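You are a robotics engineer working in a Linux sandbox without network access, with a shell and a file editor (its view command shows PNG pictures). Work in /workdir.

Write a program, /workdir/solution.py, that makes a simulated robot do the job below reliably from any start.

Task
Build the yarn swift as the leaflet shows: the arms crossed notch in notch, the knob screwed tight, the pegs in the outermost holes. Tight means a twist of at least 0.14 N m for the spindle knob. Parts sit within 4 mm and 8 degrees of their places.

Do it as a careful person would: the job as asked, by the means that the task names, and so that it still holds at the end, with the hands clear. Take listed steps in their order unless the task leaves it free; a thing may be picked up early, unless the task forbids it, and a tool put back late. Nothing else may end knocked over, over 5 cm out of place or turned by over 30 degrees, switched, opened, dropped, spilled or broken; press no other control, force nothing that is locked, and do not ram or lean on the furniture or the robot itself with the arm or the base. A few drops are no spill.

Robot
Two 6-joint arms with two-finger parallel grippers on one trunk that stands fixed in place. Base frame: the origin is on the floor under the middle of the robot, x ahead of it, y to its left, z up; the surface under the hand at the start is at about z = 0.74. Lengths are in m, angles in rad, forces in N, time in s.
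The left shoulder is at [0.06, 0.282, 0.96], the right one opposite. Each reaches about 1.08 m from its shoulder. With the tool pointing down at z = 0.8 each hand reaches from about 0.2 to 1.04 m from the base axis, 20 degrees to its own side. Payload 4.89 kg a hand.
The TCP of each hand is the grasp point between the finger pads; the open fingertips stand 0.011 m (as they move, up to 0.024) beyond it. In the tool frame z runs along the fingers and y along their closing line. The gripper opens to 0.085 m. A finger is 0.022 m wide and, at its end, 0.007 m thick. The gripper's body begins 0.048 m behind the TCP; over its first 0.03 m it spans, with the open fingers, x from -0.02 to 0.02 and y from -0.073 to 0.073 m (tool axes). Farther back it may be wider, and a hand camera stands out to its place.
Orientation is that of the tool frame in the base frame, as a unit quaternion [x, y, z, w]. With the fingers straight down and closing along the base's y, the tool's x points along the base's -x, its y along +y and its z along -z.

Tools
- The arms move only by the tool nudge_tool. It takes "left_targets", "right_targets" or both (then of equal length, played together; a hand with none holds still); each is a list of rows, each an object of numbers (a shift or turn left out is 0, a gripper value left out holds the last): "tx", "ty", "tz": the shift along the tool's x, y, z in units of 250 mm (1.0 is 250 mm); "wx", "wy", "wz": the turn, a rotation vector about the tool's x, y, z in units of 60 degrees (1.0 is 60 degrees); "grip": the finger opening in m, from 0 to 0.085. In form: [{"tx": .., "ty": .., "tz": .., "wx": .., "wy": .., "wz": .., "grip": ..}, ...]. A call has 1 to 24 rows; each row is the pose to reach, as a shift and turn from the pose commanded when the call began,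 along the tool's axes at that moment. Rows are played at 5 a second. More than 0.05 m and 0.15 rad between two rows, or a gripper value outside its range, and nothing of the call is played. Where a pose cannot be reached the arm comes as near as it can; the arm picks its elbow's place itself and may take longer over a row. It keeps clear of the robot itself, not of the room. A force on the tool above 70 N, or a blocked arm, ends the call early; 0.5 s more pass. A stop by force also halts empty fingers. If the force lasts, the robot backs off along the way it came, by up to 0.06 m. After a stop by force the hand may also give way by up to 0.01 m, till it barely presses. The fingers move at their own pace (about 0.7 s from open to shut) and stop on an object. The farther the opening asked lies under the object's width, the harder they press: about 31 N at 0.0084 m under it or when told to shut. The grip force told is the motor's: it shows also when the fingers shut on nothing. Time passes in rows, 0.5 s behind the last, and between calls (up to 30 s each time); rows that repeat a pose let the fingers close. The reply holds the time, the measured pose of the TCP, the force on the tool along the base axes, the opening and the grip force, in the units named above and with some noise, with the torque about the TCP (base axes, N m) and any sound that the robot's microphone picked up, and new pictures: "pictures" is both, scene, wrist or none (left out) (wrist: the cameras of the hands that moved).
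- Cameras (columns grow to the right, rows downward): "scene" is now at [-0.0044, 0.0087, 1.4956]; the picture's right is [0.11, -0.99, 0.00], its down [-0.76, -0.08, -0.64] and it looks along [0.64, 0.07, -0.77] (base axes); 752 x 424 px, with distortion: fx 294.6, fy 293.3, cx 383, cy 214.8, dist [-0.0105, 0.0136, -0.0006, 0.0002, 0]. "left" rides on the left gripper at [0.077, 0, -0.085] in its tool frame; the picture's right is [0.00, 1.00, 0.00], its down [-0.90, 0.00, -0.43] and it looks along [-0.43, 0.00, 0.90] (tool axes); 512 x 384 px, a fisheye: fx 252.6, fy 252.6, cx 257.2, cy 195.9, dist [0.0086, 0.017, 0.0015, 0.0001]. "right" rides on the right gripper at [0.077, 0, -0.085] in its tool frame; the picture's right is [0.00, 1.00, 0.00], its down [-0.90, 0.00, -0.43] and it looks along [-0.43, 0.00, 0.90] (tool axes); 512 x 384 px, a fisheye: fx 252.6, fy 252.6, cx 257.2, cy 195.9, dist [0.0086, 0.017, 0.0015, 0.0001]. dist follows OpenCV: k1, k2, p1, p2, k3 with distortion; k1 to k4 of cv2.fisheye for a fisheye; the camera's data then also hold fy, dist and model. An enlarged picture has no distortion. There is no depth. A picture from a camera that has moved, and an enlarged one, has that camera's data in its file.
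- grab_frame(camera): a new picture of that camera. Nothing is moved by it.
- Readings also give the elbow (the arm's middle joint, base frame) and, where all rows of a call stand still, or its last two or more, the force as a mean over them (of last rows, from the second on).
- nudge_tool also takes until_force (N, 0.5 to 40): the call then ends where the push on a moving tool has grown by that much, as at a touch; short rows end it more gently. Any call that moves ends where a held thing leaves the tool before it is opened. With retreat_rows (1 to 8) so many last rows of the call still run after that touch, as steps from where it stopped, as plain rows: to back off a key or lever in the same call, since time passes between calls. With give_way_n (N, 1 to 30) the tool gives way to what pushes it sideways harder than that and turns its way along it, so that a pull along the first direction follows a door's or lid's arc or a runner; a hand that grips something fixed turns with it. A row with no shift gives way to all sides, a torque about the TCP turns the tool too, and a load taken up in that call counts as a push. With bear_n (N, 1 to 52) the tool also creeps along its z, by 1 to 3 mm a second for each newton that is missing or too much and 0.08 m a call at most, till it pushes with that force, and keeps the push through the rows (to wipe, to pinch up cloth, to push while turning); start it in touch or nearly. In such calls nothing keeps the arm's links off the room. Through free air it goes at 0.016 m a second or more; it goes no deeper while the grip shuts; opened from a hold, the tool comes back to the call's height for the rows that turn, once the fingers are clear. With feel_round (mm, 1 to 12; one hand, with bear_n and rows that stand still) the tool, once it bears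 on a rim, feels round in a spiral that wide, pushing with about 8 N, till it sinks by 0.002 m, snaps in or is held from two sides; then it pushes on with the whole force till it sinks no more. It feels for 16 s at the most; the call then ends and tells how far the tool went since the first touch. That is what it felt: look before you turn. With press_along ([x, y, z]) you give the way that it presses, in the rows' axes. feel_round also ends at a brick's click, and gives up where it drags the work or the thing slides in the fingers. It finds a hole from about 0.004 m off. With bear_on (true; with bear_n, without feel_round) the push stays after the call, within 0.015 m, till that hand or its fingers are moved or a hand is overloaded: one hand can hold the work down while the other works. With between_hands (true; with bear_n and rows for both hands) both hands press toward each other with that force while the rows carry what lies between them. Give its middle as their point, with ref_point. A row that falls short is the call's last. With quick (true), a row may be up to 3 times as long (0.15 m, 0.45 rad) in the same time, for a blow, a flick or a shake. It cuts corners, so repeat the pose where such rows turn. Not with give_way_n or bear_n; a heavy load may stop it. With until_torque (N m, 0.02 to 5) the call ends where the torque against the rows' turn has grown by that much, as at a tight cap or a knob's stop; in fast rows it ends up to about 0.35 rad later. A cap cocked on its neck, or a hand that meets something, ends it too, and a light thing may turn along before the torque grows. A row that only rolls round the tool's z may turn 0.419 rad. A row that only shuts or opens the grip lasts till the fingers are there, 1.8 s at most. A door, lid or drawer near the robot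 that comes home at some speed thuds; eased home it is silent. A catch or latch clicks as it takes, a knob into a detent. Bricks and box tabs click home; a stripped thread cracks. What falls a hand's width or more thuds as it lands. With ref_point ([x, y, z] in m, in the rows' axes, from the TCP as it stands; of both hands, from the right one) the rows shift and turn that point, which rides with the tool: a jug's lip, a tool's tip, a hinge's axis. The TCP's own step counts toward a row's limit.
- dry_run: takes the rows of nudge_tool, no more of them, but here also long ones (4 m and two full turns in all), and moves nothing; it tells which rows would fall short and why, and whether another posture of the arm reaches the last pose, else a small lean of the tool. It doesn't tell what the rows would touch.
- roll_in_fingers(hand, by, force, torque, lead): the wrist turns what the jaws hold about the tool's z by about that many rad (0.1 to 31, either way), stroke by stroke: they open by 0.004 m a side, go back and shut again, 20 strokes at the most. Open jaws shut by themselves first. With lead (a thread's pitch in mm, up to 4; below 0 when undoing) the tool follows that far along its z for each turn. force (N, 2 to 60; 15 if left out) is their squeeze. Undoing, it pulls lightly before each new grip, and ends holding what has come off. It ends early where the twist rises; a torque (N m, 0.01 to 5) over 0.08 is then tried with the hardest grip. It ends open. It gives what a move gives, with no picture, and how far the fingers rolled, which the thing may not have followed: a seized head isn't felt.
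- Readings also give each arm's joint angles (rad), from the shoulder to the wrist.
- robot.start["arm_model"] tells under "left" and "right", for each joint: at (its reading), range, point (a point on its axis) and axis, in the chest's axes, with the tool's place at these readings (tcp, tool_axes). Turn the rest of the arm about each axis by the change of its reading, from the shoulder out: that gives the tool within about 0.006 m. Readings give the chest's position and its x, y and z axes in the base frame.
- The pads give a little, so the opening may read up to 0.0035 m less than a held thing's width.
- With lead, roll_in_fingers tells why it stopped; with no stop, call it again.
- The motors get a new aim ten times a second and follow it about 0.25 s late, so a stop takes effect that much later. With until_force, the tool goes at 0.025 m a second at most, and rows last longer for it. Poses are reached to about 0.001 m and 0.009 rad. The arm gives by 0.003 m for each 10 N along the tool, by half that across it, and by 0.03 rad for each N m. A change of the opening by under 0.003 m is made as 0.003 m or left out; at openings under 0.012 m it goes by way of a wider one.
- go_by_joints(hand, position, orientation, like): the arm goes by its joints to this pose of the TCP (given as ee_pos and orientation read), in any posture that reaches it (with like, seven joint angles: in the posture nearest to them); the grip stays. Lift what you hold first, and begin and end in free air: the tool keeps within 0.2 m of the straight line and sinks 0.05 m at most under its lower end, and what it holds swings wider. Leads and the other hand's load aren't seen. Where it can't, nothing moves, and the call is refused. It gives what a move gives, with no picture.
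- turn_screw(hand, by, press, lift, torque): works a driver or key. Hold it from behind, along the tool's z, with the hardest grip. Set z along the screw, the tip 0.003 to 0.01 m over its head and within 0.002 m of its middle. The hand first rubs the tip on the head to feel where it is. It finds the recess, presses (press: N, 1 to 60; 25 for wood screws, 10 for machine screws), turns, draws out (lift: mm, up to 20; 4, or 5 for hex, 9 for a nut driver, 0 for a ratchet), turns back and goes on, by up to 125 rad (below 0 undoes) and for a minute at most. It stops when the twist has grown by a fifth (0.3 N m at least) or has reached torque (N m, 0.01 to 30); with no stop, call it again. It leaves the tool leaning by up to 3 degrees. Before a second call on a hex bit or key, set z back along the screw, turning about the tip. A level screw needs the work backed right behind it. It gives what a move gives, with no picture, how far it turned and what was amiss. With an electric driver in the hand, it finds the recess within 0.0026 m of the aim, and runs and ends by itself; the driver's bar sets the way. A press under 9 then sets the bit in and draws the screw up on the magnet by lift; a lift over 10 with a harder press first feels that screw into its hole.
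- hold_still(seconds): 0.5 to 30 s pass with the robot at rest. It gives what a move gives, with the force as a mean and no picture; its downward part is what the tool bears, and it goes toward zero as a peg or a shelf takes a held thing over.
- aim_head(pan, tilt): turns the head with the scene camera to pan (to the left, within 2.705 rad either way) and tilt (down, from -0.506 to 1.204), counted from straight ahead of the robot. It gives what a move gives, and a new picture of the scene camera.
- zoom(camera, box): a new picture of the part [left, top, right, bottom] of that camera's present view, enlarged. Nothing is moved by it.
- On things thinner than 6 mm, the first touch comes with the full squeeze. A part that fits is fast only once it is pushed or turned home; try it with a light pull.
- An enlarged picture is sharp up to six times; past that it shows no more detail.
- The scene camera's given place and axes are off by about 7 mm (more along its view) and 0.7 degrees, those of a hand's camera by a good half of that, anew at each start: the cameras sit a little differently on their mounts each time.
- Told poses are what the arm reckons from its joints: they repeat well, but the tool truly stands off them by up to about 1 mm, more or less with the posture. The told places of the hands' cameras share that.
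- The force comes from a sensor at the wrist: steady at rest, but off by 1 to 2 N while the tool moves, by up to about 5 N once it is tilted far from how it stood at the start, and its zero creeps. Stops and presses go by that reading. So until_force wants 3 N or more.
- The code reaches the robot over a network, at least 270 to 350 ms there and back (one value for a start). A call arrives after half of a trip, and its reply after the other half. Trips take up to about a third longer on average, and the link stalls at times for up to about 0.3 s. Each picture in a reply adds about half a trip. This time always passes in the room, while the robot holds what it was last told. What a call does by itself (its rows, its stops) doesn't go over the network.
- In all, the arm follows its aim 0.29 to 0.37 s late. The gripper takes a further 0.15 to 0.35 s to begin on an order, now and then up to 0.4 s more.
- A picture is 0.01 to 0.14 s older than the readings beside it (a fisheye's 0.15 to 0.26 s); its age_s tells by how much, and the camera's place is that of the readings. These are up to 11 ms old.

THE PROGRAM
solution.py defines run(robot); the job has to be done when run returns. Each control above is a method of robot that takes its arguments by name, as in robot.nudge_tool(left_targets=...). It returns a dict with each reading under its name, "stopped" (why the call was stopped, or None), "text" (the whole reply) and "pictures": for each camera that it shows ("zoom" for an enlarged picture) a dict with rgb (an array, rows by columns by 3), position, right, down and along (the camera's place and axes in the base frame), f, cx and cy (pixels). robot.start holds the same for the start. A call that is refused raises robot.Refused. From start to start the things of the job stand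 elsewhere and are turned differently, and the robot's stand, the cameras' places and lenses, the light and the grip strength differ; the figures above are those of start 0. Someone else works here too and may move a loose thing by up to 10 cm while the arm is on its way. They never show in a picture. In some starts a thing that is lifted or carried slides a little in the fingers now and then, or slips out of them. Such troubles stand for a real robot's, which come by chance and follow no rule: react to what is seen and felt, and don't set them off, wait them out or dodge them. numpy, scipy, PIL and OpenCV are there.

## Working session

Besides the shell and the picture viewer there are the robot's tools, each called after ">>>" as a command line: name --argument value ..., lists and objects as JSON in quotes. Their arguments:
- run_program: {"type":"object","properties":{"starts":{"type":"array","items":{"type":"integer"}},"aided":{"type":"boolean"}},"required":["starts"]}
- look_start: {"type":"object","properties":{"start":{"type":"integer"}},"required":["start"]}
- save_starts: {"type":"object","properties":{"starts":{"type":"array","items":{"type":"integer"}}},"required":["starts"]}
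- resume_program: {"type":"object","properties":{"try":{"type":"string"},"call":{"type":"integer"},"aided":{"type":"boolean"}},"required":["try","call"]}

Start 0 reads:
time_s: 0.0
left_ee_pos: [0.6131, 0.2864, 1.0827]
left_orientation: [-0.001, 1.0, 0.0, 0.0]
left_ft_force: [0.0, 0.0, 0.0]
left_torque: [0.0, 0.0, 0.0]
left_gripper_width: 0.0852
left_grasp_force: 0.0
left_joint angles: [0.0, 0.154, 0.0, 1.559, 1.712, 1.571, 0.0]
left_elbow: [0.1249, 0.4129, 1.38]
right_ee_pos: [0.5405, -0.1482, 1.1156]
right_orientation: [0.0, 1.0, 0.0, 0.0]
right_ft_force: [0.0, 0.0, 0.0]
right_torque: [0.0, 0.0, 0.0]
right_gripper_width: 0.0852
right_grasp_force: 0.0
right_joint angles: [0.269, 0.105, 0.0, 1.531, 1.635, 1.571, 0.269]
right_elbow: [0.101, -0.4011, 1.383]
chest position: [0.0001, 0.0002, 0.9602]
chest axes: [[1.0, 0.0, 0.0], [0.0, 1.0, 0.0], [0.0, 0.0, 1.0]]
head pan, tilt: [0.106, 0.876]
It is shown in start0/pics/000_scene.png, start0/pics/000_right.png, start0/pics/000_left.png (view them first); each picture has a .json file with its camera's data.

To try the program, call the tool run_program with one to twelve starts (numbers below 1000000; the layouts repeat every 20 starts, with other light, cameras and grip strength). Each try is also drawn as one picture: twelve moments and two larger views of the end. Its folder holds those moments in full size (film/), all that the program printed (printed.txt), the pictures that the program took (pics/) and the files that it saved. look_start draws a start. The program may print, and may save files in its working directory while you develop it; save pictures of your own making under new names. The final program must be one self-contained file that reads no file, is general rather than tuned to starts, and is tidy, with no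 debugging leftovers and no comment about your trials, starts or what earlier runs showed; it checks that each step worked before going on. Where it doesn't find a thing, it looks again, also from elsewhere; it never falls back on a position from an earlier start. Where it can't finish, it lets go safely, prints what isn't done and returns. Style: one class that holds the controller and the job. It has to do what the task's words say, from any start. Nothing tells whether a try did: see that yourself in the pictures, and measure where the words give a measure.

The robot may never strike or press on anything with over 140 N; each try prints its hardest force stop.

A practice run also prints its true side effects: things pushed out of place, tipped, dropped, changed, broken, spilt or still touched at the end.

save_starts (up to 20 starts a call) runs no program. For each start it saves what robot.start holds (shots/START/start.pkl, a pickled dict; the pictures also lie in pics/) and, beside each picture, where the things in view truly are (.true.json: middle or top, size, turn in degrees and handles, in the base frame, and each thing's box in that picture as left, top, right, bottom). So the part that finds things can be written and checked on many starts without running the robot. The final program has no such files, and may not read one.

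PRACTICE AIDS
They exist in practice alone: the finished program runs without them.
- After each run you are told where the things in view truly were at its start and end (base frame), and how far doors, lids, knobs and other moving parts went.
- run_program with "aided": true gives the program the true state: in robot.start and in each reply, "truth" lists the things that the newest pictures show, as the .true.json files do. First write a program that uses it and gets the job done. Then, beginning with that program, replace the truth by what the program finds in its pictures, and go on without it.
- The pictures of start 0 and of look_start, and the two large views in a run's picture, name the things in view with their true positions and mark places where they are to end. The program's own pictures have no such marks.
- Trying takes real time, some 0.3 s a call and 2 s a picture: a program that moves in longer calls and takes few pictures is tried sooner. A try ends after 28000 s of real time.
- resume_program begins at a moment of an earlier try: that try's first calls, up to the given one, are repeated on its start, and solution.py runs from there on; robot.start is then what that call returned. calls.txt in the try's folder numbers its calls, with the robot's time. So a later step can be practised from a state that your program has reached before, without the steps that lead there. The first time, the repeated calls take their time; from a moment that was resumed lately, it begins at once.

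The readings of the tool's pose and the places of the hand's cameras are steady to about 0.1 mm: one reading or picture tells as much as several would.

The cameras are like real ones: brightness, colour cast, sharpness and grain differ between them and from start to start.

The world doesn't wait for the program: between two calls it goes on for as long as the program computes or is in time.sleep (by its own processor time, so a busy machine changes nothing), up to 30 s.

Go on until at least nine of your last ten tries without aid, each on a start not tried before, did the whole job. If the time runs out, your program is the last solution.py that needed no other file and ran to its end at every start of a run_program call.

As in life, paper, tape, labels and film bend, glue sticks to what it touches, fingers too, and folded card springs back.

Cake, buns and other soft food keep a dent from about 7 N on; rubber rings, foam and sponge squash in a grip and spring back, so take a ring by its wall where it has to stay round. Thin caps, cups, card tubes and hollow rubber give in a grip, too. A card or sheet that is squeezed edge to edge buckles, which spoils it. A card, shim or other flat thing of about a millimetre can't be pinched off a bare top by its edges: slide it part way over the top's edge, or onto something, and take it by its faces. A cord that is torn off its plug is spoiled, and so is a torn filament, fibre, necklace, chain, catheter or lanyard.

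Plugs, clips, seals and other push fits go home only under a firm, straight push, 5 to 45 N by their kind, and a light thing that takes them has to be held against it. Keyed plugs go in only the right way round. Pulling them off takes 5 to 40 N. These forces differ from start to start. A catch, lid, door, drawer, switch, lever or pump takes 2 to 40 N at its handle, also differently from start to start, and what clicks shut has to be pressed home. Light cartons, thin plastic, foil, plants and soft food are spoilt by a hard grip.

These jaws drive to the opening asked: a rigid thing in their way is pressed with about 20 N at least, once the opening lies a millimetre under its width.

```bash
cd /workdir; ls -laR . | head -50; cat start0/pics/*.json; nproc; free -g; python3 -c "import cv2, numpy, scipy; print(cv2.__version__, numpy.__version__, scipy.__version__)"; python3 --version
```

```text
.:
total 16
drwxr-xr-x  4 agent agent 4096 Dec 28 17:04 .
drwxr-xr-x 22 root  root  4096 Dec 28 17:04 ..
drwxr-xr-x  2 agent agent 4096 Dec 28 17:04 pics
drwxr-xr-x  3 agent agent 4096 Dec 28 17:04 start0

./pics:
total 8
drwxr-xr-x 2 agent agent 4096 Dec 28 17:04 .
drwxr-xr-x 4 agent agent 4096 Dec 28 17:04 ..

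./start0:
total 12
drwxr-xr-x 3 agent agent 4096 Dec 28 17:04 .
drwxr-xr-x 4 agent agent 4096 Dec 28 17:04 ..
drwxr-xr-x 2 agent agent 4096 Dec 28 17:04 pics

./start0/pics:
total 1120
drwxr-xr-x 2 agent agent   4096 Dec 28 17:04 .
drwxr-xr-x 3 agent agent   4096 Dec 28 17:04 ..
-rw-r--r-- 1 agent agent    270 Jan  1  1970 000_left.json
-rw-r--r-- 1 agent agent 323019 Jan  1  1970 000_left.png
-rw-r--r-- 1 agent agent    270 Jan  1  1970 000_right.json
-rw-r--r-- 1 agent agent 323283 Jan  1  1970 000_right.png
-rw-r--r-- 1 agent agent    278 Jan  1  1970 000_scene.json
-rw-r--r-- 1 agent agent 477755 Jan  1  1970 000_scene.png
{"position": [0.5365, 0.2853, 1.1663], "right": [-0.0017, 1.0, -0.0001], "down": [0.9032, 0.0016, 0.4294], "along": [0.4294, 0.0007, -0.9032], "f": 252.6, "cx": 257.2, "cy": 195.9, "fy": 252.6, "dist": [0.0086, 0.017, 0.0015, 0.0001], "model": "fisheye", "age_s": 0.159}{"position": [0.4638, -0.1482, 1.2006], "right": [-0.0007, 1.0, 0.0006], "down": [0.9032, 0.0003, 0.4292], "along": [0.4292, 0.0008, -0.9032], "f": 252.6, "cx": 257.2, "cy": 195.9, "fy": 252.6, "dist": [0.0086, 0.017, 0.0015, 0.0001], "model": "fisheye", "age_s": 0.161}{"position": [-0.0044, 0.0087, 1.4956], "right": [0.1063, -0.9943, 0.0], "down": [-0.7636, -0.0816, -0.6405], "along": [0.6369, 0.0681, -0.7679], "f": 294.6, "cx": 383.0, "cy": 214.8, "fy": 293.3, "dist": [-0.0105, 0.0136, -0.0006, 0.0002, 0], "model": "radial", "age_s": 0.037}2
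               total        used        free      shared  buff/cache   available
Mem:               3           0           3           0           0           3
Swap:              0           0           0
4.12.0 2.3.5 1.16.1
Python 3.13.15
```

View /workdir/start0/pics/000_scene.png

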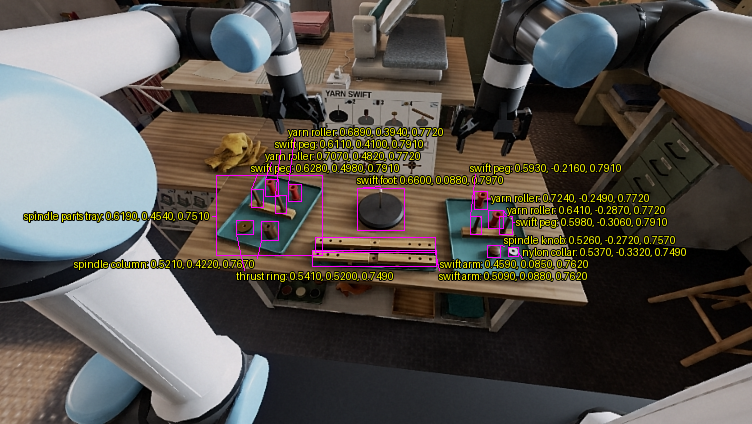

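View /workdir/start0/pics/000_right.png

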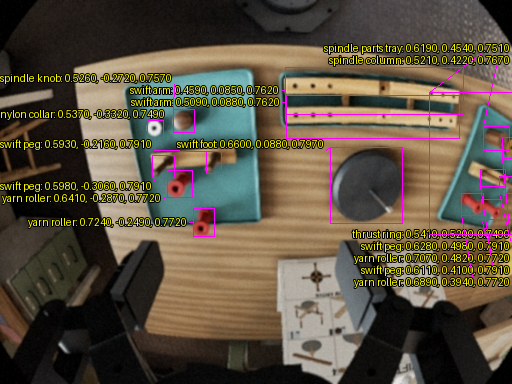

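View /workdir/start0/pics/000_left.png

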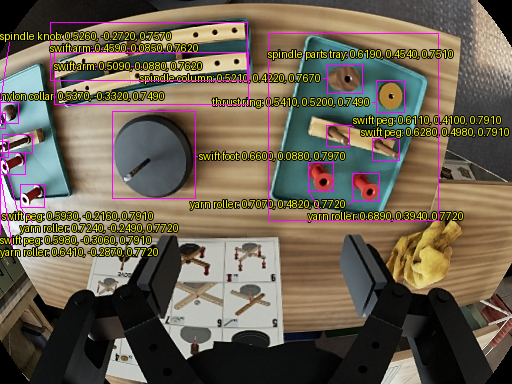

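>>> save_starts --starts '[0,1,2,3,4,5,6,7,8,9,10,11,12,13,14,15,16,17,18,19]'

```text
shots/0: start.pkl, pics/000_scene.true.json, pics/000_right.true.json, pics/000_left.true.json
shots/1: start.pkl, pics/000_scene.true.json, pics/000_right.true.json, pics/000_left.true.json
shots/2: start.pkl, pics/000_scene.true.json, pics/000_right.true.json, pics/000_left.true.json
shots/3: start.pkl, 
shots/4: start.pkl, pics/000_scene.true.json, pics/000_right.true.json, pics/000_left.true.json
shots/5: start.pkl, pics/000_scene.true.json, pics/000_right.true.json, pics/000_left.true.json
shots/6: start.pkl, pics/000_scene.true.json, pics/000_right.true.json, pics/000_left.true.json
shots/7: start.pkl, pics/000_scene.true.json, pics/000_right.true.json, pics/000_left.true.json
shots/8: start.pkl, pics/000_scene.true.json, pics/000_right.true.json, pics/000_left.true.json
shots/9: start.pkl, pics/000_scene.true.json, pics/000_right.true.json, pics/000_left.true.json
shots/10: start.pkl, pics/000_scene.true.json, pics/000_right.true.json, pics/000_left.true.json
shots/11: start.pkl, pics/000_scene.true.json, pics/000_right.true.json, pics/000_left.true.json
shots/12: start.pkl, pics/000_scene.true.json, pics/000_right.true.json, pics/000_left.true.json
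shots/13: start.pkl, pics/000_scene.true.json, pics/000_right.true.json, pics/000_left.true.json
shots/14: start.pkl, pics/000_scene.true.json, pics/000_right.true.json, pics/000_left.true.json
shots/15: start.pkl, pics/000_scene.true.json, pics/000_right.true.json, pics/000_left.true.json
shots/16: start.pkl, 
shots/17: start.pkl, pics/000_scene.true.json, pics/000_right.true.json, pics/000_left.true.json
shots/18: start.pkl, 
shots/19: start.pkl, 
```

```bash
cd /workdir; cat > solution.py <<'EOF'
import numpy as np, pickle
from PIL import Image
def run(robot):
    s = robot.start
    print(s.keys())
    for k,v in s.items():
        if k!='pictures': print(k, v)
    for k,v in s['pictures'].items():
        print(k, {a:b for a,b in v.items() if a!='rgb'})
    for i,box in enumerate([[310,80,450,190],[318,85,384,135],[378,85,444,135],[318,128,384,178],[378,128,444,178],[210,170,330,260],[305,180,445,275],[430,180,540,270]]):
        r = robot.zoom(camera='scene', box=box)
        p = r['pictures']['zoom']
        print(r['text'], p['rgb'].shape, {a:b for a,b in p.items() if a!='rgb'})
    r = robot.zoom(camera='left', box=[60,230,290,384])
    r = robot.zoom(camera='right', box=[260,240,460,384])
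EOF
```

```text
(no output)
```

>>> run_program --starts '[0]' --aided true

```text
start 0: the program ran to its end; ended at 4 s after 10 calls; force stops 0; side effects: none; picture: runs/002_start0/film.png
truly, at the start (base frame, m): swift foot middle [0.66, 0.088, 0.797], turned -90.0 degrees; spindle column middle [0.521, 0.422, 0.767], turned -101.0 degrees; thrust ring middle [0.541, 0.52, 0.749], turned -101.0 degrees; nylon collar middle [0.537, -0.332, 0.749], turned -180.0 degrees; swift arm middle [0.459, 0.085, 0.762], turned -87.0 degrees; swift arm middle [0.509, 0.088, 0.762], turned -87.0 degrees; swift peg middle [0.628, 0.498, 0.791], turned -101.0 degrees; yarn roller middle [0.707, 0.482, 0.772], turned -101.0 degrees; swift peg middle [0.611, 0.41, 0.791], turned -101.0 degrees; yarn roller middle [0.689, 0.394, 0.772], turned -101.0 degrees; swift peg middle [0.593, -0.216, 0.791], turned -87.0 degrees; yarn roller middle [0.724, -0.249, 0.772], turned 9.0 degrees; swift peg middle [0.598, -0.306, 0.791], turned -87.0 degrees; yarn roller middle [0.641, -0.287, 0.772], turned -86.0 degrees; spindle knob middle [0.526, -0.272, 0.757], turned -40.0 degrees; spindle parts tray middle [0.619, 0.454, 0.751], turned -101.0 degrees
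truly, at the end (base frame, m): swift foot middle [0.66, 0.088, 0.797], turned -90.0 degrees; spindle column middle [0.521, 0.422, 0.767], turned -101.0 degrees; thrust ring middle [0.541, 0.52, 0.749], turned -101.0 degrees; nylon collar middle [0.537, -0.332, 0.749], turned -180.0 degrees; swift arm middle [0.459, 0.085, 0.762], turned -87.0 degrees; swift arm middle [0.509, 0.088, 0.762], turned -87.0 degrees; swift peg middle [0.628, 0.498, 0.791], turned -101.0 degrees; yarn roller middle [0.707, 0.482, 0.772], turned -101.0 degrees; swift peg middle [0.611, 0.41, 0.791], turned -101.0 degrees; yarn roller middle [0.689, 0.394, 0.772], turned -101.0 degrees; swift peg middle [0.593, -0.216, 0.791], turned -87.0 degrees; yarn roller middle [0.724, -0.249, 0.772], turned 9.0 degrees; swift peg middle [0.598, -0.306, 0.791], turned -87.0 degrees; yarn roller middle [0.641, -0.287, 0.772], turned -86.0 degrees; spindle knob middle [0.526, -0.272, 0.757], turned -40.0 degrees; spindle parts tray middle [0.619, 0.454, 0.751], turned -101.0 degrees
2, 'cy': 195.9, 'fy': 252.6, 'dist': array([0.0086, 0.017 , 0.0015, 0.0001]), 'model': 'fisheye', 'age_s': 0.159}
3.80 times; it has an f, cx and cy of its own (421, 752, 3) {'position': array([-0.0043,  0.0087,  1.4956]), 'right': array([ 0.1063, -0.9943,  0.    ]), 'down': array([-0.7636, -0.0816, -0.6405]), 'along': array([ 0.6369,  0.0681, -0.7679]), 'f': 1120.0, 'cx': 387.4, 'cy': 515.2, 'age_s': 0.028}
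8.35 times; it has an f, cx and cy of its own (421, 752, 3) {'position': array([-0.0043,  0.0087,  1.4956]), 'right': array([ 0.1063, -0.9943,  0.    ]), 'down': array([-0.7636, -0.0817, -0.6405]), 'along': array([ 0.6369,  0.0681, -0.7679]), 'f': 2459.4, 'cx': 643.5, 'cy': 1089.5, 'age_s': 0.036}
8.36 times; it has an f, cx and cy of its own (421, 752, 3) {'position': array([-0.0043,  0.0087,  1.4956]), 'right': array([ 0.1063, -0.9943,  0.    ]), 'down': array([-0.7636, -0.0816, -0.6405]), 'along': array([ 0.6369,  0.0681, -0.7679]), 'f': 2463.4, 'cx': 141.5, 'cy': 1090.6, 'age_s': 0.053}
8.38 times; it has an f, cx and cy of its own (421, 752, 3) {'position': array([-0.0043,  0.0087,  1.4956]), 'right': array([ 0.1063, -0.9943,  0.    ]), 'down': array([-0.7636, -0.0816, -0.6405]), 'along': array([ 0.6369,  0.0681, -0.7679]), 'f': 2467.4, 'cx': 644.4, 'cy': 730.3, 'age_s': 0.028}
8.38 times; it has an f, cx and cy of its own (421, 752, 3) {'position': array([-0.0043,  0.0087,  1.4956]), 'right': array([ 0.1063, -0.9943,  0.    ]), 'down': array([-0.7636, -0.0816, -0.6405]), 'along': array([ 0.6369,  0.0681, -0.7679]), 'f': 2467.4, 'cx': 141.1, 'cy': 730.3, 'age_s': 0.036}
4.64 times; it has an f, cx and cy of its own (421, 752, 3) {'position': array([-0.0043,  0.0087,  1.4956]), 'right': array([ 0.1063, -0.9943,  0.    ]), 'down': array([-0.7636, -0.0816, -0.6405]), 'along': array([ 0.6369,  0.0681, -0.7679]), 'f': 1368.0, 'cx': 901.7, 'cy': 209.1, 'age_s': 0.033}
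4.40 times; it has an f, cx and cy of its own (421, 752, 3) {'position': array([-0.0043,  0.0087,  1.4956]), 'right': array([ 0.1063, -0.9943,  0.    ]), 'down': array([-0.7636, -0.0816, -0.6405]), 'along': array([ 0.6369,  0.0681, -0.7679]), 'f': 1297.4, 'cx': 411.2, 'cy': 153.7, 'age_s': 0.041}
4.64 times; it has an f, cx and cy of its own (421, 752, 3) {'position': array([-0.0043,  0.0087,  1.4956]), 'right': array([ 0.1063, -0.9943,  0.    ]), 'down': array([-0.7636, -0.0816, -0.6405]), 'along': array([ 0.6369,  0.0681, -0.7679]), 'f': 1368.0, 'cx': -98.6, 'cy': 162.1, 'age_s': 0.049}
```

```bash
cd /workdir; ls -R runs/002_start0 | head -60; cat runs/002_start0/printed.txt | cut -c1-3000; cat runs/002_start0/calls.txt; ls shots/0 shots/0/pics shots/3 shots/3/pics; cat shots/0/pics/000_scene.true.json
```

```text
runs/002_start0:
calls.txt
film
film.png
pics
printed.txt
solution.py

runs/002_start0/film:
00_0s.png
01_0s.png
02_0s.png
03_0s.png
04_0s.png
05_0s.png
06_4s.png
07_4s.png
08_4s.png
09_4s.png
10_4s.png
11_4s.png

runs/002_start0/pics:
000_left.json
000_left.png
000_right.json
000_right.png
000_scene.json
000_scene.png
001_zoom.json
001_zoom.png
002_zoom.json
002_zoom.png
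003_zoom.json
003_zoom.png
004_zoom.json
004_zoom.png
005_zoom.json
005_zoom.png
006_zoom.json
006_zoom.png
007_zoom.json
007_zoom.png
008_zoom.json
008_zoom.png
009_zoom.json
009_zoom.png
010_zoom.json
010_zoom.png
dict_keys(['stopped', 'text', 'time_s', 'left_ee_pos', 'left_orientation', 'left_ft_force', 'left_torque', 'left_gripper_width', 'left_grasp_force', 'left_joint angles', 'left_elbow', 'right_ee_pos', 'right_orientation', 'right_ft_force', 'right_torque', 'right_gripper_width', 'right_grasp_force', 'right_joint angles', 'right_elbow', 'chest position', 'chest axes', 'head pan, tilt', 'truth', 'pictures', 'arm_model'])
stopped None
text time_s: 0.0
left_ee_pos: [0.6131, 0.2864, 1.0827]
left_orientation: [-0.001, 1.0, 0.0, 0.0]
left_ft_force: [0.0, 0.0, 0.0]
left_torque: [0.0, 0.0, 0.0]
left_gripper_width: 0.0852
left_grasp_force: 0.0
left_joint angles: [0.0, 0.154, 0.0, 1.559, 1.712, 1.571, 0.0]
left_elbow: [0.1249, 0.4129, 1.38]
right_ee_pos: [0.5405, -0.1482, 1.1156]
right_orientation: [0.0, 1.0, 0.0, 0.0]
right_ft_force: [0.0, 0.0, 0.0]
right_torque: [0.0, 0.0, 0.0]
right_gripper_width: 0.0852
right_grasp_force: 0.0
right_joint angles: [0.269, 0.105, 0.0, 1.531, 1.635, 1.571, 0.269]
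right_elbow: [0.101, -0.4011, 1.383]
chest position: [0.0001, 0.0002, 0.9602]
chest axes: [[1.0, 0.0, 0.0], [0.0, 1.0, 0.0], [0.0, 0.0, 1.0]]
head pan, tilt: [0.106, 0.876]
time_s 0.0
left_ee_pos [0.6131, 0.2864, 1.0827]
left_orientation [-0.001, 1.0, 0.0, 0.0]
left_ft_force [0.0, 0.0, 0.0]
left_torque [0.0, 0.0, 0.0]
left_gripper_width 0.0852
left_grasp_force 0.0
left_joint angles [0.0, 0.154, 0.0, 1.559, 1.712, 1.571, 0.0]
left_elbow [0.1249, 0.4129, 1.38]
right_ee_pos [0.5405, -0.1482, 1.1156]
right_orientation [0.0, 1.0, 0.0, 0.0]
right_ft_force [0.0, 0.0, 0.0]
right_torque [0.0, 0.0, 0.0]
right_gripper_width 0.0852
right_grasp_force 0.0
right_joint angles [0.269, 0.105, 0.0, 1.531, 1.635, 1.571, 0.269]
right_elbow [0.101, -0.4011, 1.383]
chest position [0.0001, 0.0002, 0.9602]
chest axes [[1.0, 0.0, 0.0], [0.0, 1.0, 0.0], [0.0, 0.0, 1.0]]
head pan, tilt [0.106, 0.876]
truth [{'name': 'swift foot', 'centre': [0.66, 0.088, 0.797], 'size': [0.16, 0.16, 0.114], 'yaw': -90.0, 'tilt': 0, 'foot_top_z': [0.74, 0.854]}, {'name': 'spindle column', 'centre': [0.521, 0.422, 0.767], 'size': [0.04, 0.04, 0.045], 'yaw': -101.0, 'tilt': 0, 'foot_top_z': [0.745, 0.79]}, {'name': 'thrust ring', 'centre': [0.541, 0.52, 0.749], 'size': [0.048, 0.048, 0.008], 'yaw': -101.0, 'tilt': 0, 'foot_top_z': [0.745, 0.753]}, {'name': 'nylon collar', 'centre': [0.537, -0.332, 0.749], 'size': [0.028, 0.028, 0.008], 'yaw': -180.0, 'tilt': 0, 'foot_top_z': [0.745, 0.753]}, {'name': 'swift arm', 'centre': [0.459, 0.085, 0.762], 'size': [0.36, 0.026, 0.018], 'yaw': -87.0, 'tilt': 0, 'foot_top_z': [0.753, 0.771]}, {'name': 'swift arm', 'centre': [0.509, 0.088, 0.762], 'size': [0.36, 0.026, 0.018], 'yaw': -87.0, 'tilt': 180, 'foot_top_z': [0.753, 0.771]}, {'name': 'swift peg', 'centre': [0.628, 0.498, 0.791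], 'size': [0.02, 0.02, 0.088], 'yaw': -101.0, 'tilt': 0, 'foot_top_z': [0.747, 0.835]}, {'name': 'yarn roller', 'centre': [0.707, 0.482, 0.772], 'size': [0.032, 0.032, 0.054], 'yaw': -101.0, 'tilt': 0, 'foot_top_z': [0.745, 0.799]}, {'name': 'swift peg', 'centre': [0.611, 0.41, 0.791], 'size': [0.02, 0.02, 0.088], 'yaw': -101.0, 'tilt': 0, 'foot_top_z': [0.747, 0.835]}, {'name': 'yarn roller', 'centre': [0.689, 0.394, 0.772], 'size': [0.032, 0.032, 0.054], 'yaw': -101.0, 'tilt': 0, 'foot_top_z': [0.745, 0.799]}, {'name': 'swift peg', 'centre': [0.593, -0.216, 0.791], 'size': [0.02, 0.02, 0.088], 'yaw': -87.0, 'tilt': 0, 'foot_top_z': [0.747, 0.835]}, {'name': 'yarn roller', 'centre': [0.724, -0.249, 0.772], 'size': [0.032, 0.032, 0.054], 'yaw': 9.0, 'tilt': 0, 'foot_top_z': [0.745, 0.799]}, {'name': 'swift peg', 'centre': [0.598, -0.306, 0.791], 'size': [0.02, 0.02, 0.088], 'yaw': -87.0, 'tilt': 0, 'foot_top_z': [0.747, 0.835]}, {'name': 'yarn roller', 'centre': [0.641, -0.287, 0.772], 'size': [0.032, 0.032, 0.054], 'yaw': -86.0, 'tilt': 0, 'foot_top_z': [0.745, 0.799]}, {'name': 'spindle knob', 'centre': [0.526, -0.272, 0.757], 'size': [0.036, 0.036, 0.024], 'yaw': -40.0, 'tilt': 0, 'foot_top_z': [0.745, 0.769]}, {'name': 'spindle parts tray', 'centre': [0.619, 0.454, 0.751], 'size': [0.24, 0.3, 0.023], 'yaw': -101.0, 'tilt': 0, 'foot_top_z': [0.74, 0.763]}]
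arm_model {'left': {'at': [-0.00087, 0.15359, 0.0, 1.55875, 1.71217, 1.57062, 0.00017], 'range': [[-2.96706, 2.96706], [-1.65806, 1.95477], [0.0, 0.0], [0.03491, 2.86234], [-1.15192, 4.76475], [-2.96706, 2.96706], [-3.05433, 3.05433]], 'point': [[0.06, 0.42, 0.0], [0.0601, 0.282, 0.0], [0.0601, 0.282, 0.0], [0.125, 0.4131, 0.42], [0.5131, 0.4134, 0.3647], [0.5132, 0.2864, 0.3647], [0.6132, 0.2864, 0.2647]], 'axis': [[0.0, 0.0, -1.0], [-0.0008, 1.0, 0.0], [0.0, 0.0, 0.0], [-0.0008, 1.0, 0.0], [0.0008, -1.0, 0.0], [1.0, 0.0008, -0.0002], [0.0002, 0.0002, 1.0]], 'slides': [False, False, False, False, False, False, False], 'tcp': [0.6132, 0.2864, 0.1226], 'tool_axes': [[-1.0, -0.001, 0.0002], [-0.001, 1.0, -0.0002], [-0.0002, -0.0002, -1.0]]}, 'right': {'at': [0.26948, 0.10455, 0.0, 1.53048, 1.63468, 1.57062, 0.26913], 'range': [[-2.96706, 2.96706], [-1.65806, 1.95477], [0.0, 0.0], [0.03491, 2.86234], [-1.15192, 4.76475], [-2.96706, 2.96706], [-3.05433, 3.05433]], 'point': [[0.06, -0.42, 0.0], [0.0233, -0.287, 0.0], [0.0233, -0.287, 0.0], [0.1009, -0.4014, 0.4227], [0.478, -0.2973, 0.3975], [0.4442, -0.1749, 0.3975], [0.5405, -0.1483, 0.2975]], 'axis': [[0.0, 0.0, 1.0], [-0.2662, 0.9639, 0.0], [0.0, 0.0, 0.0], [-0.2662, 0.9639, 0.0], [0.2662, -0.9639, 0.0], [-0.9639, -0.2662, 0.0004], [-0.0004, 0.0001, -1.0]], 'slides': [False, False, False, False, False, False, False], 'tcp': [0.5405, -0.1483, 0.1554], 'tool_axes': [[-1.0, -0.0003, 0.0004], [-0.0003, 1.0, 0.0001], [-0.0004, 0.0001, -1.0]]}}
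scene {'position': array([-0.0044,  0.0087,  1.4956]), 'right': array([ 0.1063, -0.9943,  0.    ]), 'down': array([-0.7636, -0.0816, -0.6405]), 'along': array([ 0.6369,  0.0681, -0.7679]), 'f': 294.6, 'cx': 383.0, 'cy': 214.8, 'fy': 293.3, 'dist': array([-0.0105,  0.0136, -0.0006,  0.0002,  0.    ]), 'model': 'radial', 'age_s': 0.037}
right {'position': array([ 0.4638, -0.1482,  1.2006]), 'right': array([-7.e-04,  1.e+00,  6.e-04]), 'down': array([9.032e-01, 3.000e-04, 4.292e-01]), 'along': array([ 4.292e-01,  8.000e-04, -9.032e-01]), 'f': 252.6, 'cx': 257.2, 'cy': 195.9, 'fy': 252.6, 'dist': array([0.0086, 0.017 , 0.0015, 0.0001]), 'model': 'fisheye', 'age_s': 0.161}
left {'position': array([0.5365, 0.2853, 1.1663]), 'right': array([-1.7e-03,  1.0e+00, -1.0e-04]), 'down': array([0.9032, 0.0016, 0.4294]), 'along': array([ 4.294e-01,  7.000e-04, -9.032e-01]), 'f': 252.6, 'cx': 257.2, 'cy': 195.9, 'fy': 252.6, 'dist': array([0.0086, 0.017 , 0.0015, 0.0001]), 'model': 'fisheye', 'age_s': 0.159}
3.80 times; it has an f, cx and cy of its own (421, 752, 3) {'position': array([-0.0043,  0.0087,  1.4956]), 'right': array([ 0.1063, -0.9943,  0.    ]), 'down': array([-0.7636, -0.0816, -0.6405]), 'along': array([ 0.6369,  0.0681, -0.7679]), 'f': 1120.0, 'cx': 387.4, 'cy': 515.2, 'age_s': 0.028}
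8.35 times; it has an f, cx and cy of its own (421, 752, 3) {'position': array([-0.0043,  0.0087,  1.4956]), 'right': array([ 0.1063, -0.9943,  0.    ]), 'down': array([-0.7636, -0.0817, -0.6405]), 'along': array([ 0.6369,  0.0681, -0.7679]), 'f': 2459.4, 'cx': 643.5, 'cy': 1089.5, 'age_s': 0.036}
8.36 times; it has an f, cx and cy of its own (421, 752, 3) {'position': array([-0.0043,  0.0087,  1.4956]), 'right': array([ 0.1063, -0.9943,  0.    ]), 'down': array([-0.7636, -0.0816, -0.6405]), 'along': array([ 0.6369,  0.0681, -0.7679]), 'f': 2463.4, 'cx': 141.5, 'cy': 1090.6, 'age_s': 0.053}
8.38 times; it has an f, cx and cy of its own (421, 752, 3) {'position': array([-0.0043,  0.0087,  1.4956]), 'right': array([ 0.1063, -0.9943,  0.    ]), 'down': array([-0.7636, -0.0816, -0.6405]), 'along': array([ 0.6369,  0.0681, -0.7679]), 'f': 2467.4, 'cx': 644.4, 'cy': 730.3, 'age_s': 0.028}
8.38 times; it has an f, cx and cy of its own (421, 752, 3) {'position': array([-0.0043,  0.0087,  1.4956]), 'right': array([ 0.1063, -0.9943,  0.    ]), 'down': array([-0.7636, -0.0816, -0.6405]), 'along': array([ 0.6369,  0.0681, -0.7679]), 'f': 2467.4, 'cx': 141.1, 'cy': 730.3, 'age_s': 0.036}
4.64 times; it has an f, cx and cy of its own (421, 752, 3) {'position': array([-0.0043,  0.0087,  1.4956]), 'right': array([ 0.1063, -0.9943,  0.    ]), 'down': array([-0.7636, -0.0816, -0.6405]), 'along': array([ 0.6369,  0.0681, -0.7679]), 'f': 1368.0, 'cx': 901.7, 'cy': 209.1, 'age_s': 0.033}
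4.40 times; it has an f, cx and cy of its own (421, 752, 3) {'position': array([-0.0043,  0.0087,  1.4956]), 'right': array([ 0.1063, -0.9943,  0.    ]), 'down': array([-0.7636, -0.0816, -0.6405]), 'along': array([ 0.6369,  0.0681, -0.7679]), 'f': 1297.4, 'cx': 411.2, 'cy': 153.7, 'age_s': 0.041}
4.64 times; it has an f, cx and cy of its own (421, 752, 3) {'position': array([-0.0043,  0.0087,  1.4956]), 'right': array([ 0.1063, -0.9943,  0.    ]), 'down': array([-0.7636, -0.0816, -0.6405]), 'along': array([ 0.6369,  0.0681, -0.7679]), 'f': 1368.0, 'cx': -98.6, 'cy': 162.1, 'age_s': 0.049}
1 0.2 s zoom
2 0.6 s zoom
3 1.1 s zoom
4 1.5 s zoom
5 2.0 s zoom
6 2.4 s zoom
7 2.8 s zoom
8 3.3 s zoom
9 3.7 s zoom
10 4.2 s zoom
shots/0:
pics
start.pkl

shots/0/pics:
000_left.json
000_left.png
000_left.true.json
000_right.json
000_right.png
000_right.true.json
000_scene.json
000_scene.png
000_scene.true.json

shots/3:
pics
start.pkl

shots/3/pics:
000_left.json
000_left.png
000_right.json
000_right.png
000_scene.json
000_scene.png
{"time_s": 0.0, "things": [{"name": "swift foot", "centre": [0.66, 0.088, 0.797], "size": [0.16, 0.16, 0.114], "yaw": -90.0, "tilt": 0, "foot_top_z": [0.74, 0.854], "box": [357, 188, 404, 230]}, {"name": "spindle column", "centre": [0.521, 0.422, 0.767], "size": [0.04, 0.04, 0.045], "yaw": -101.0, "tilt": 0, "foot_top_z": [0.745, 0.79], "box": [261, 221, 278, 240]}, {"name": "thrust ring", "centre": [0.541, 0.52, 0.749], "size": [0.048, 0.048, 0.008], "yaw": -101.0, "tilt": 0, "foot_top_z": [0.745, 0.753], "box": [236, 220, 253, 234]}, {"name": "nylon collar", "centre": [0.537, -0.332, 0.749], "size": [0.028, 0.028, 0.008], "yaw": -180.0, "tilt": 0, "foot_top_z": [0.745, 0.753], "box": [508, 247, 518, 256]}, {"name": "swift arm", "centre": [0.459, 0.085, 0.762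], "size": [0.36, 0.026, 0.018], "yaw": -87.0, "tilt": 0, "foot_top_z": [0.753, 0.771], "box": [312, 250, 436, 266]}, {"name": "swift arm", "centre": [0.509, 0.088, 0.762], "size": [0.36, 0.026, 0.018], "yaw": -87.0, "tilt": 180, "foot_top_z": [0.753, 0.771], "box": [315, 237, 435, 252]}, {"name": "swift peg", "centre": [0.628, 0.498, 0.791], "size": [0.02, 0.02, 0.088], "yaw": -101.0, "tilt": 0, "foot_top_z": [0.747, 0.835], "box": [251, 189, 263, 207]}, {"name": "yarn roller", "centre": [0.707, 0.482, 0.772], "size": [0.032, 0.032, 0.054], "yaw": -101.0, "tilt": 0, "foot_top_z": [0.745, 0.799], "box": [265, 179, 278, 196]}, {"name": "swift peg", "centre": [0.611, 0.41, 0.791], "size": [0.02, 0.02, 0.088], "yaw": -101.0, "tilt": 0, "foot_top_z": [0.747, 0.835], "box": [275, 195, 286, 213]}, {"name": "yarn roller", "centre": [0.689, 0.394, 0.772], "size": [0.032, 0.032, 0.054], "yaw": -101.0, "tilt": 0, "foot_top_z": [0.745, 0.799], "box": [288, 184, 301, 201]}, {"name": "swift peg", "centre": [0.593, -0.216, 0.791], "size": [0.02, 0.02, 0.088], "yaw": -87.0, "tilt": 0, "foot_top_z": [0.747, 0.835], "box": [470, 216, 481, 234]}, {"name": "yarn roller", "centre": [0.724, -0.249, 0.772], "size": [0.032, 0.032, 0.054], "yaw": 9.0, "tilt": 0, "foot_top_z": [0.745, 0.799], "box": [474, 191, 487, 209]}, {"name": "swift peg", "centre": [0.598, -0.306, 0.791], "size": [0.02, 0.02, 0.088], "yaw": -87.0, "tilt": 0, "foot_top_z": [0.747, 0.835], "box": [499, 216, 512, 234]}, {"name": "yarn roller", "centre": [0.641, -0.287, 0.772], "size": [0.032, 0.032, 0.054], "yaw": -86.0, "tilt": 0, "foot_top_z": [0.745, 0.799], "box": [488, 210, 503, 228]}, {"name": "spindle knob", "centre": [0.526, -0.272, 0.757], "size": [0.036, 0.036, 0.024], "yaw": -40.0, "tilt": 0, "foot_top_z": [0.745, 0.769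], "box": [487, 245, 500, 257]}, {"name": "spindle parts tray", "centre": [0.619, 0.454, 0.751], "size": [0.24, 0.3, 0.023], "yaw": -101.0, "tilt": 0, "foot_top_z": [0.74, 0.763], "box": [216, 175, 322, 255]}]}
```

View /workdir/runs/002_start0/film.png

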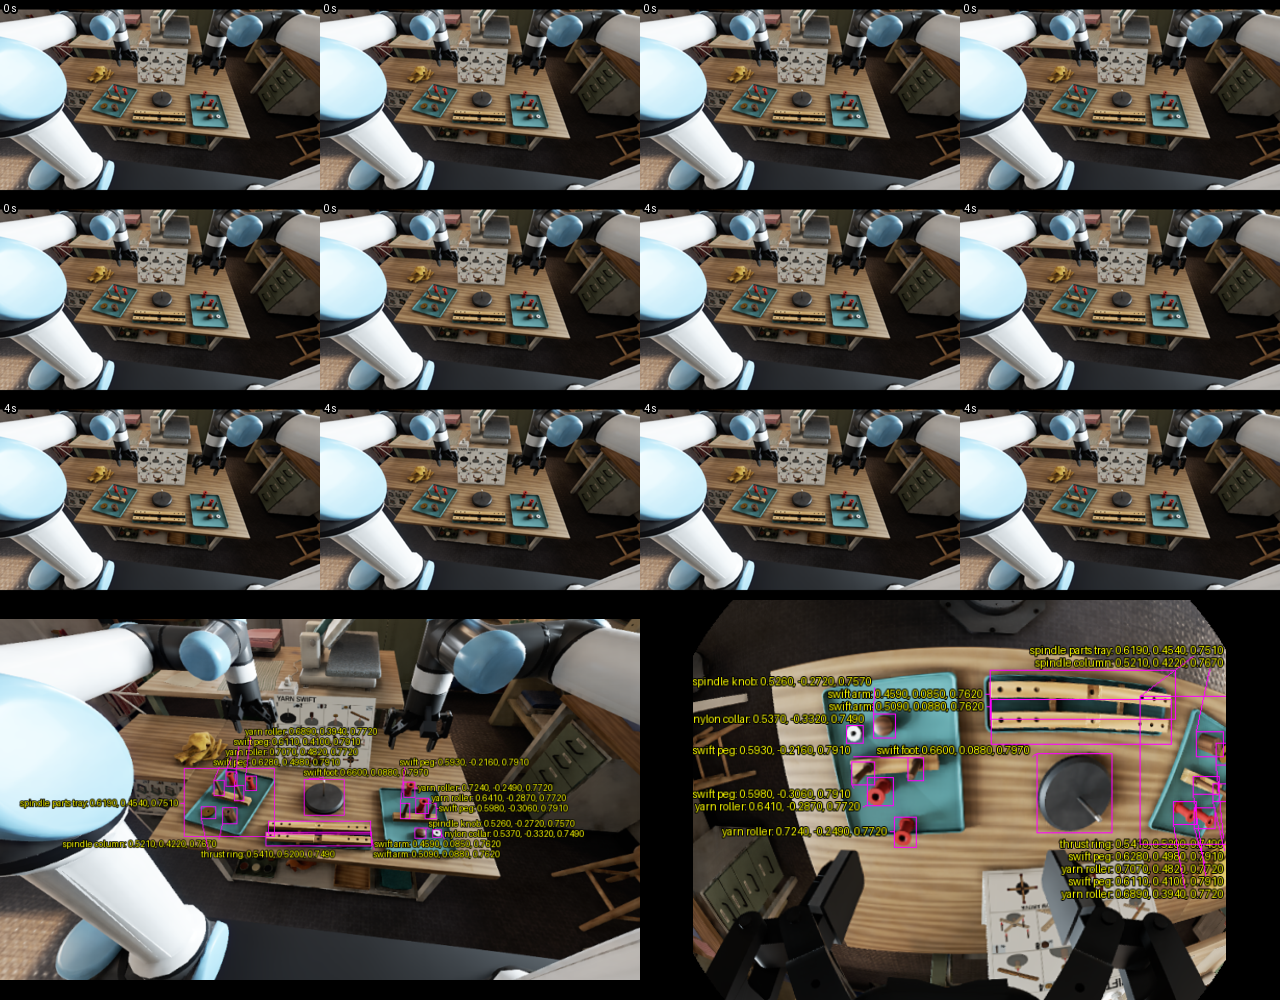

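View /workdir/runs/002_start0/pics/001_zoom.png

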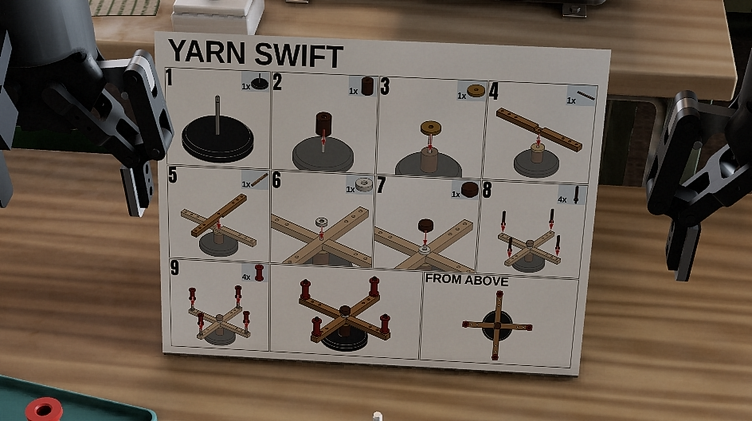

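```bash
cd /workdir; mkdir -p tmp; cat > mont.py <<'EOF'
import sys
from PIL import Image
def mont(files, out, cols=2, scale=1.0):
    ims=[Image.open(f).convert('RGB') for f in files]
    ims=[i.resize((int(i.width*scale),int(i.height*scale)),Image.LANCZOS) for i in ims]
    w=max(i.width for i in ims);h=max(i.height for i in ims)
    rows=(len(ims)+cols-1)//cols
    M=Image.new('RGB',(w*cols,h*rows))
    for k,i in enumerate(ims): M.paste(i,((k%cols)*w,(k//cols)*h))
    M.save(out)
if __name__=='__main__':
    mont(sys.argv[4:],sys.argv[1],int(sys.argv[2]),float(sys.argv[3]))
EOF
python3 mont.py tmp/m.png 2 1 runs/002_start0/pics/00[2-5]_zoom.png; python3 mont.py tmp/m2.png 2 1 runs/002_start0/pics/00[6-8]_zoom.png
```

```text
(no output)
```

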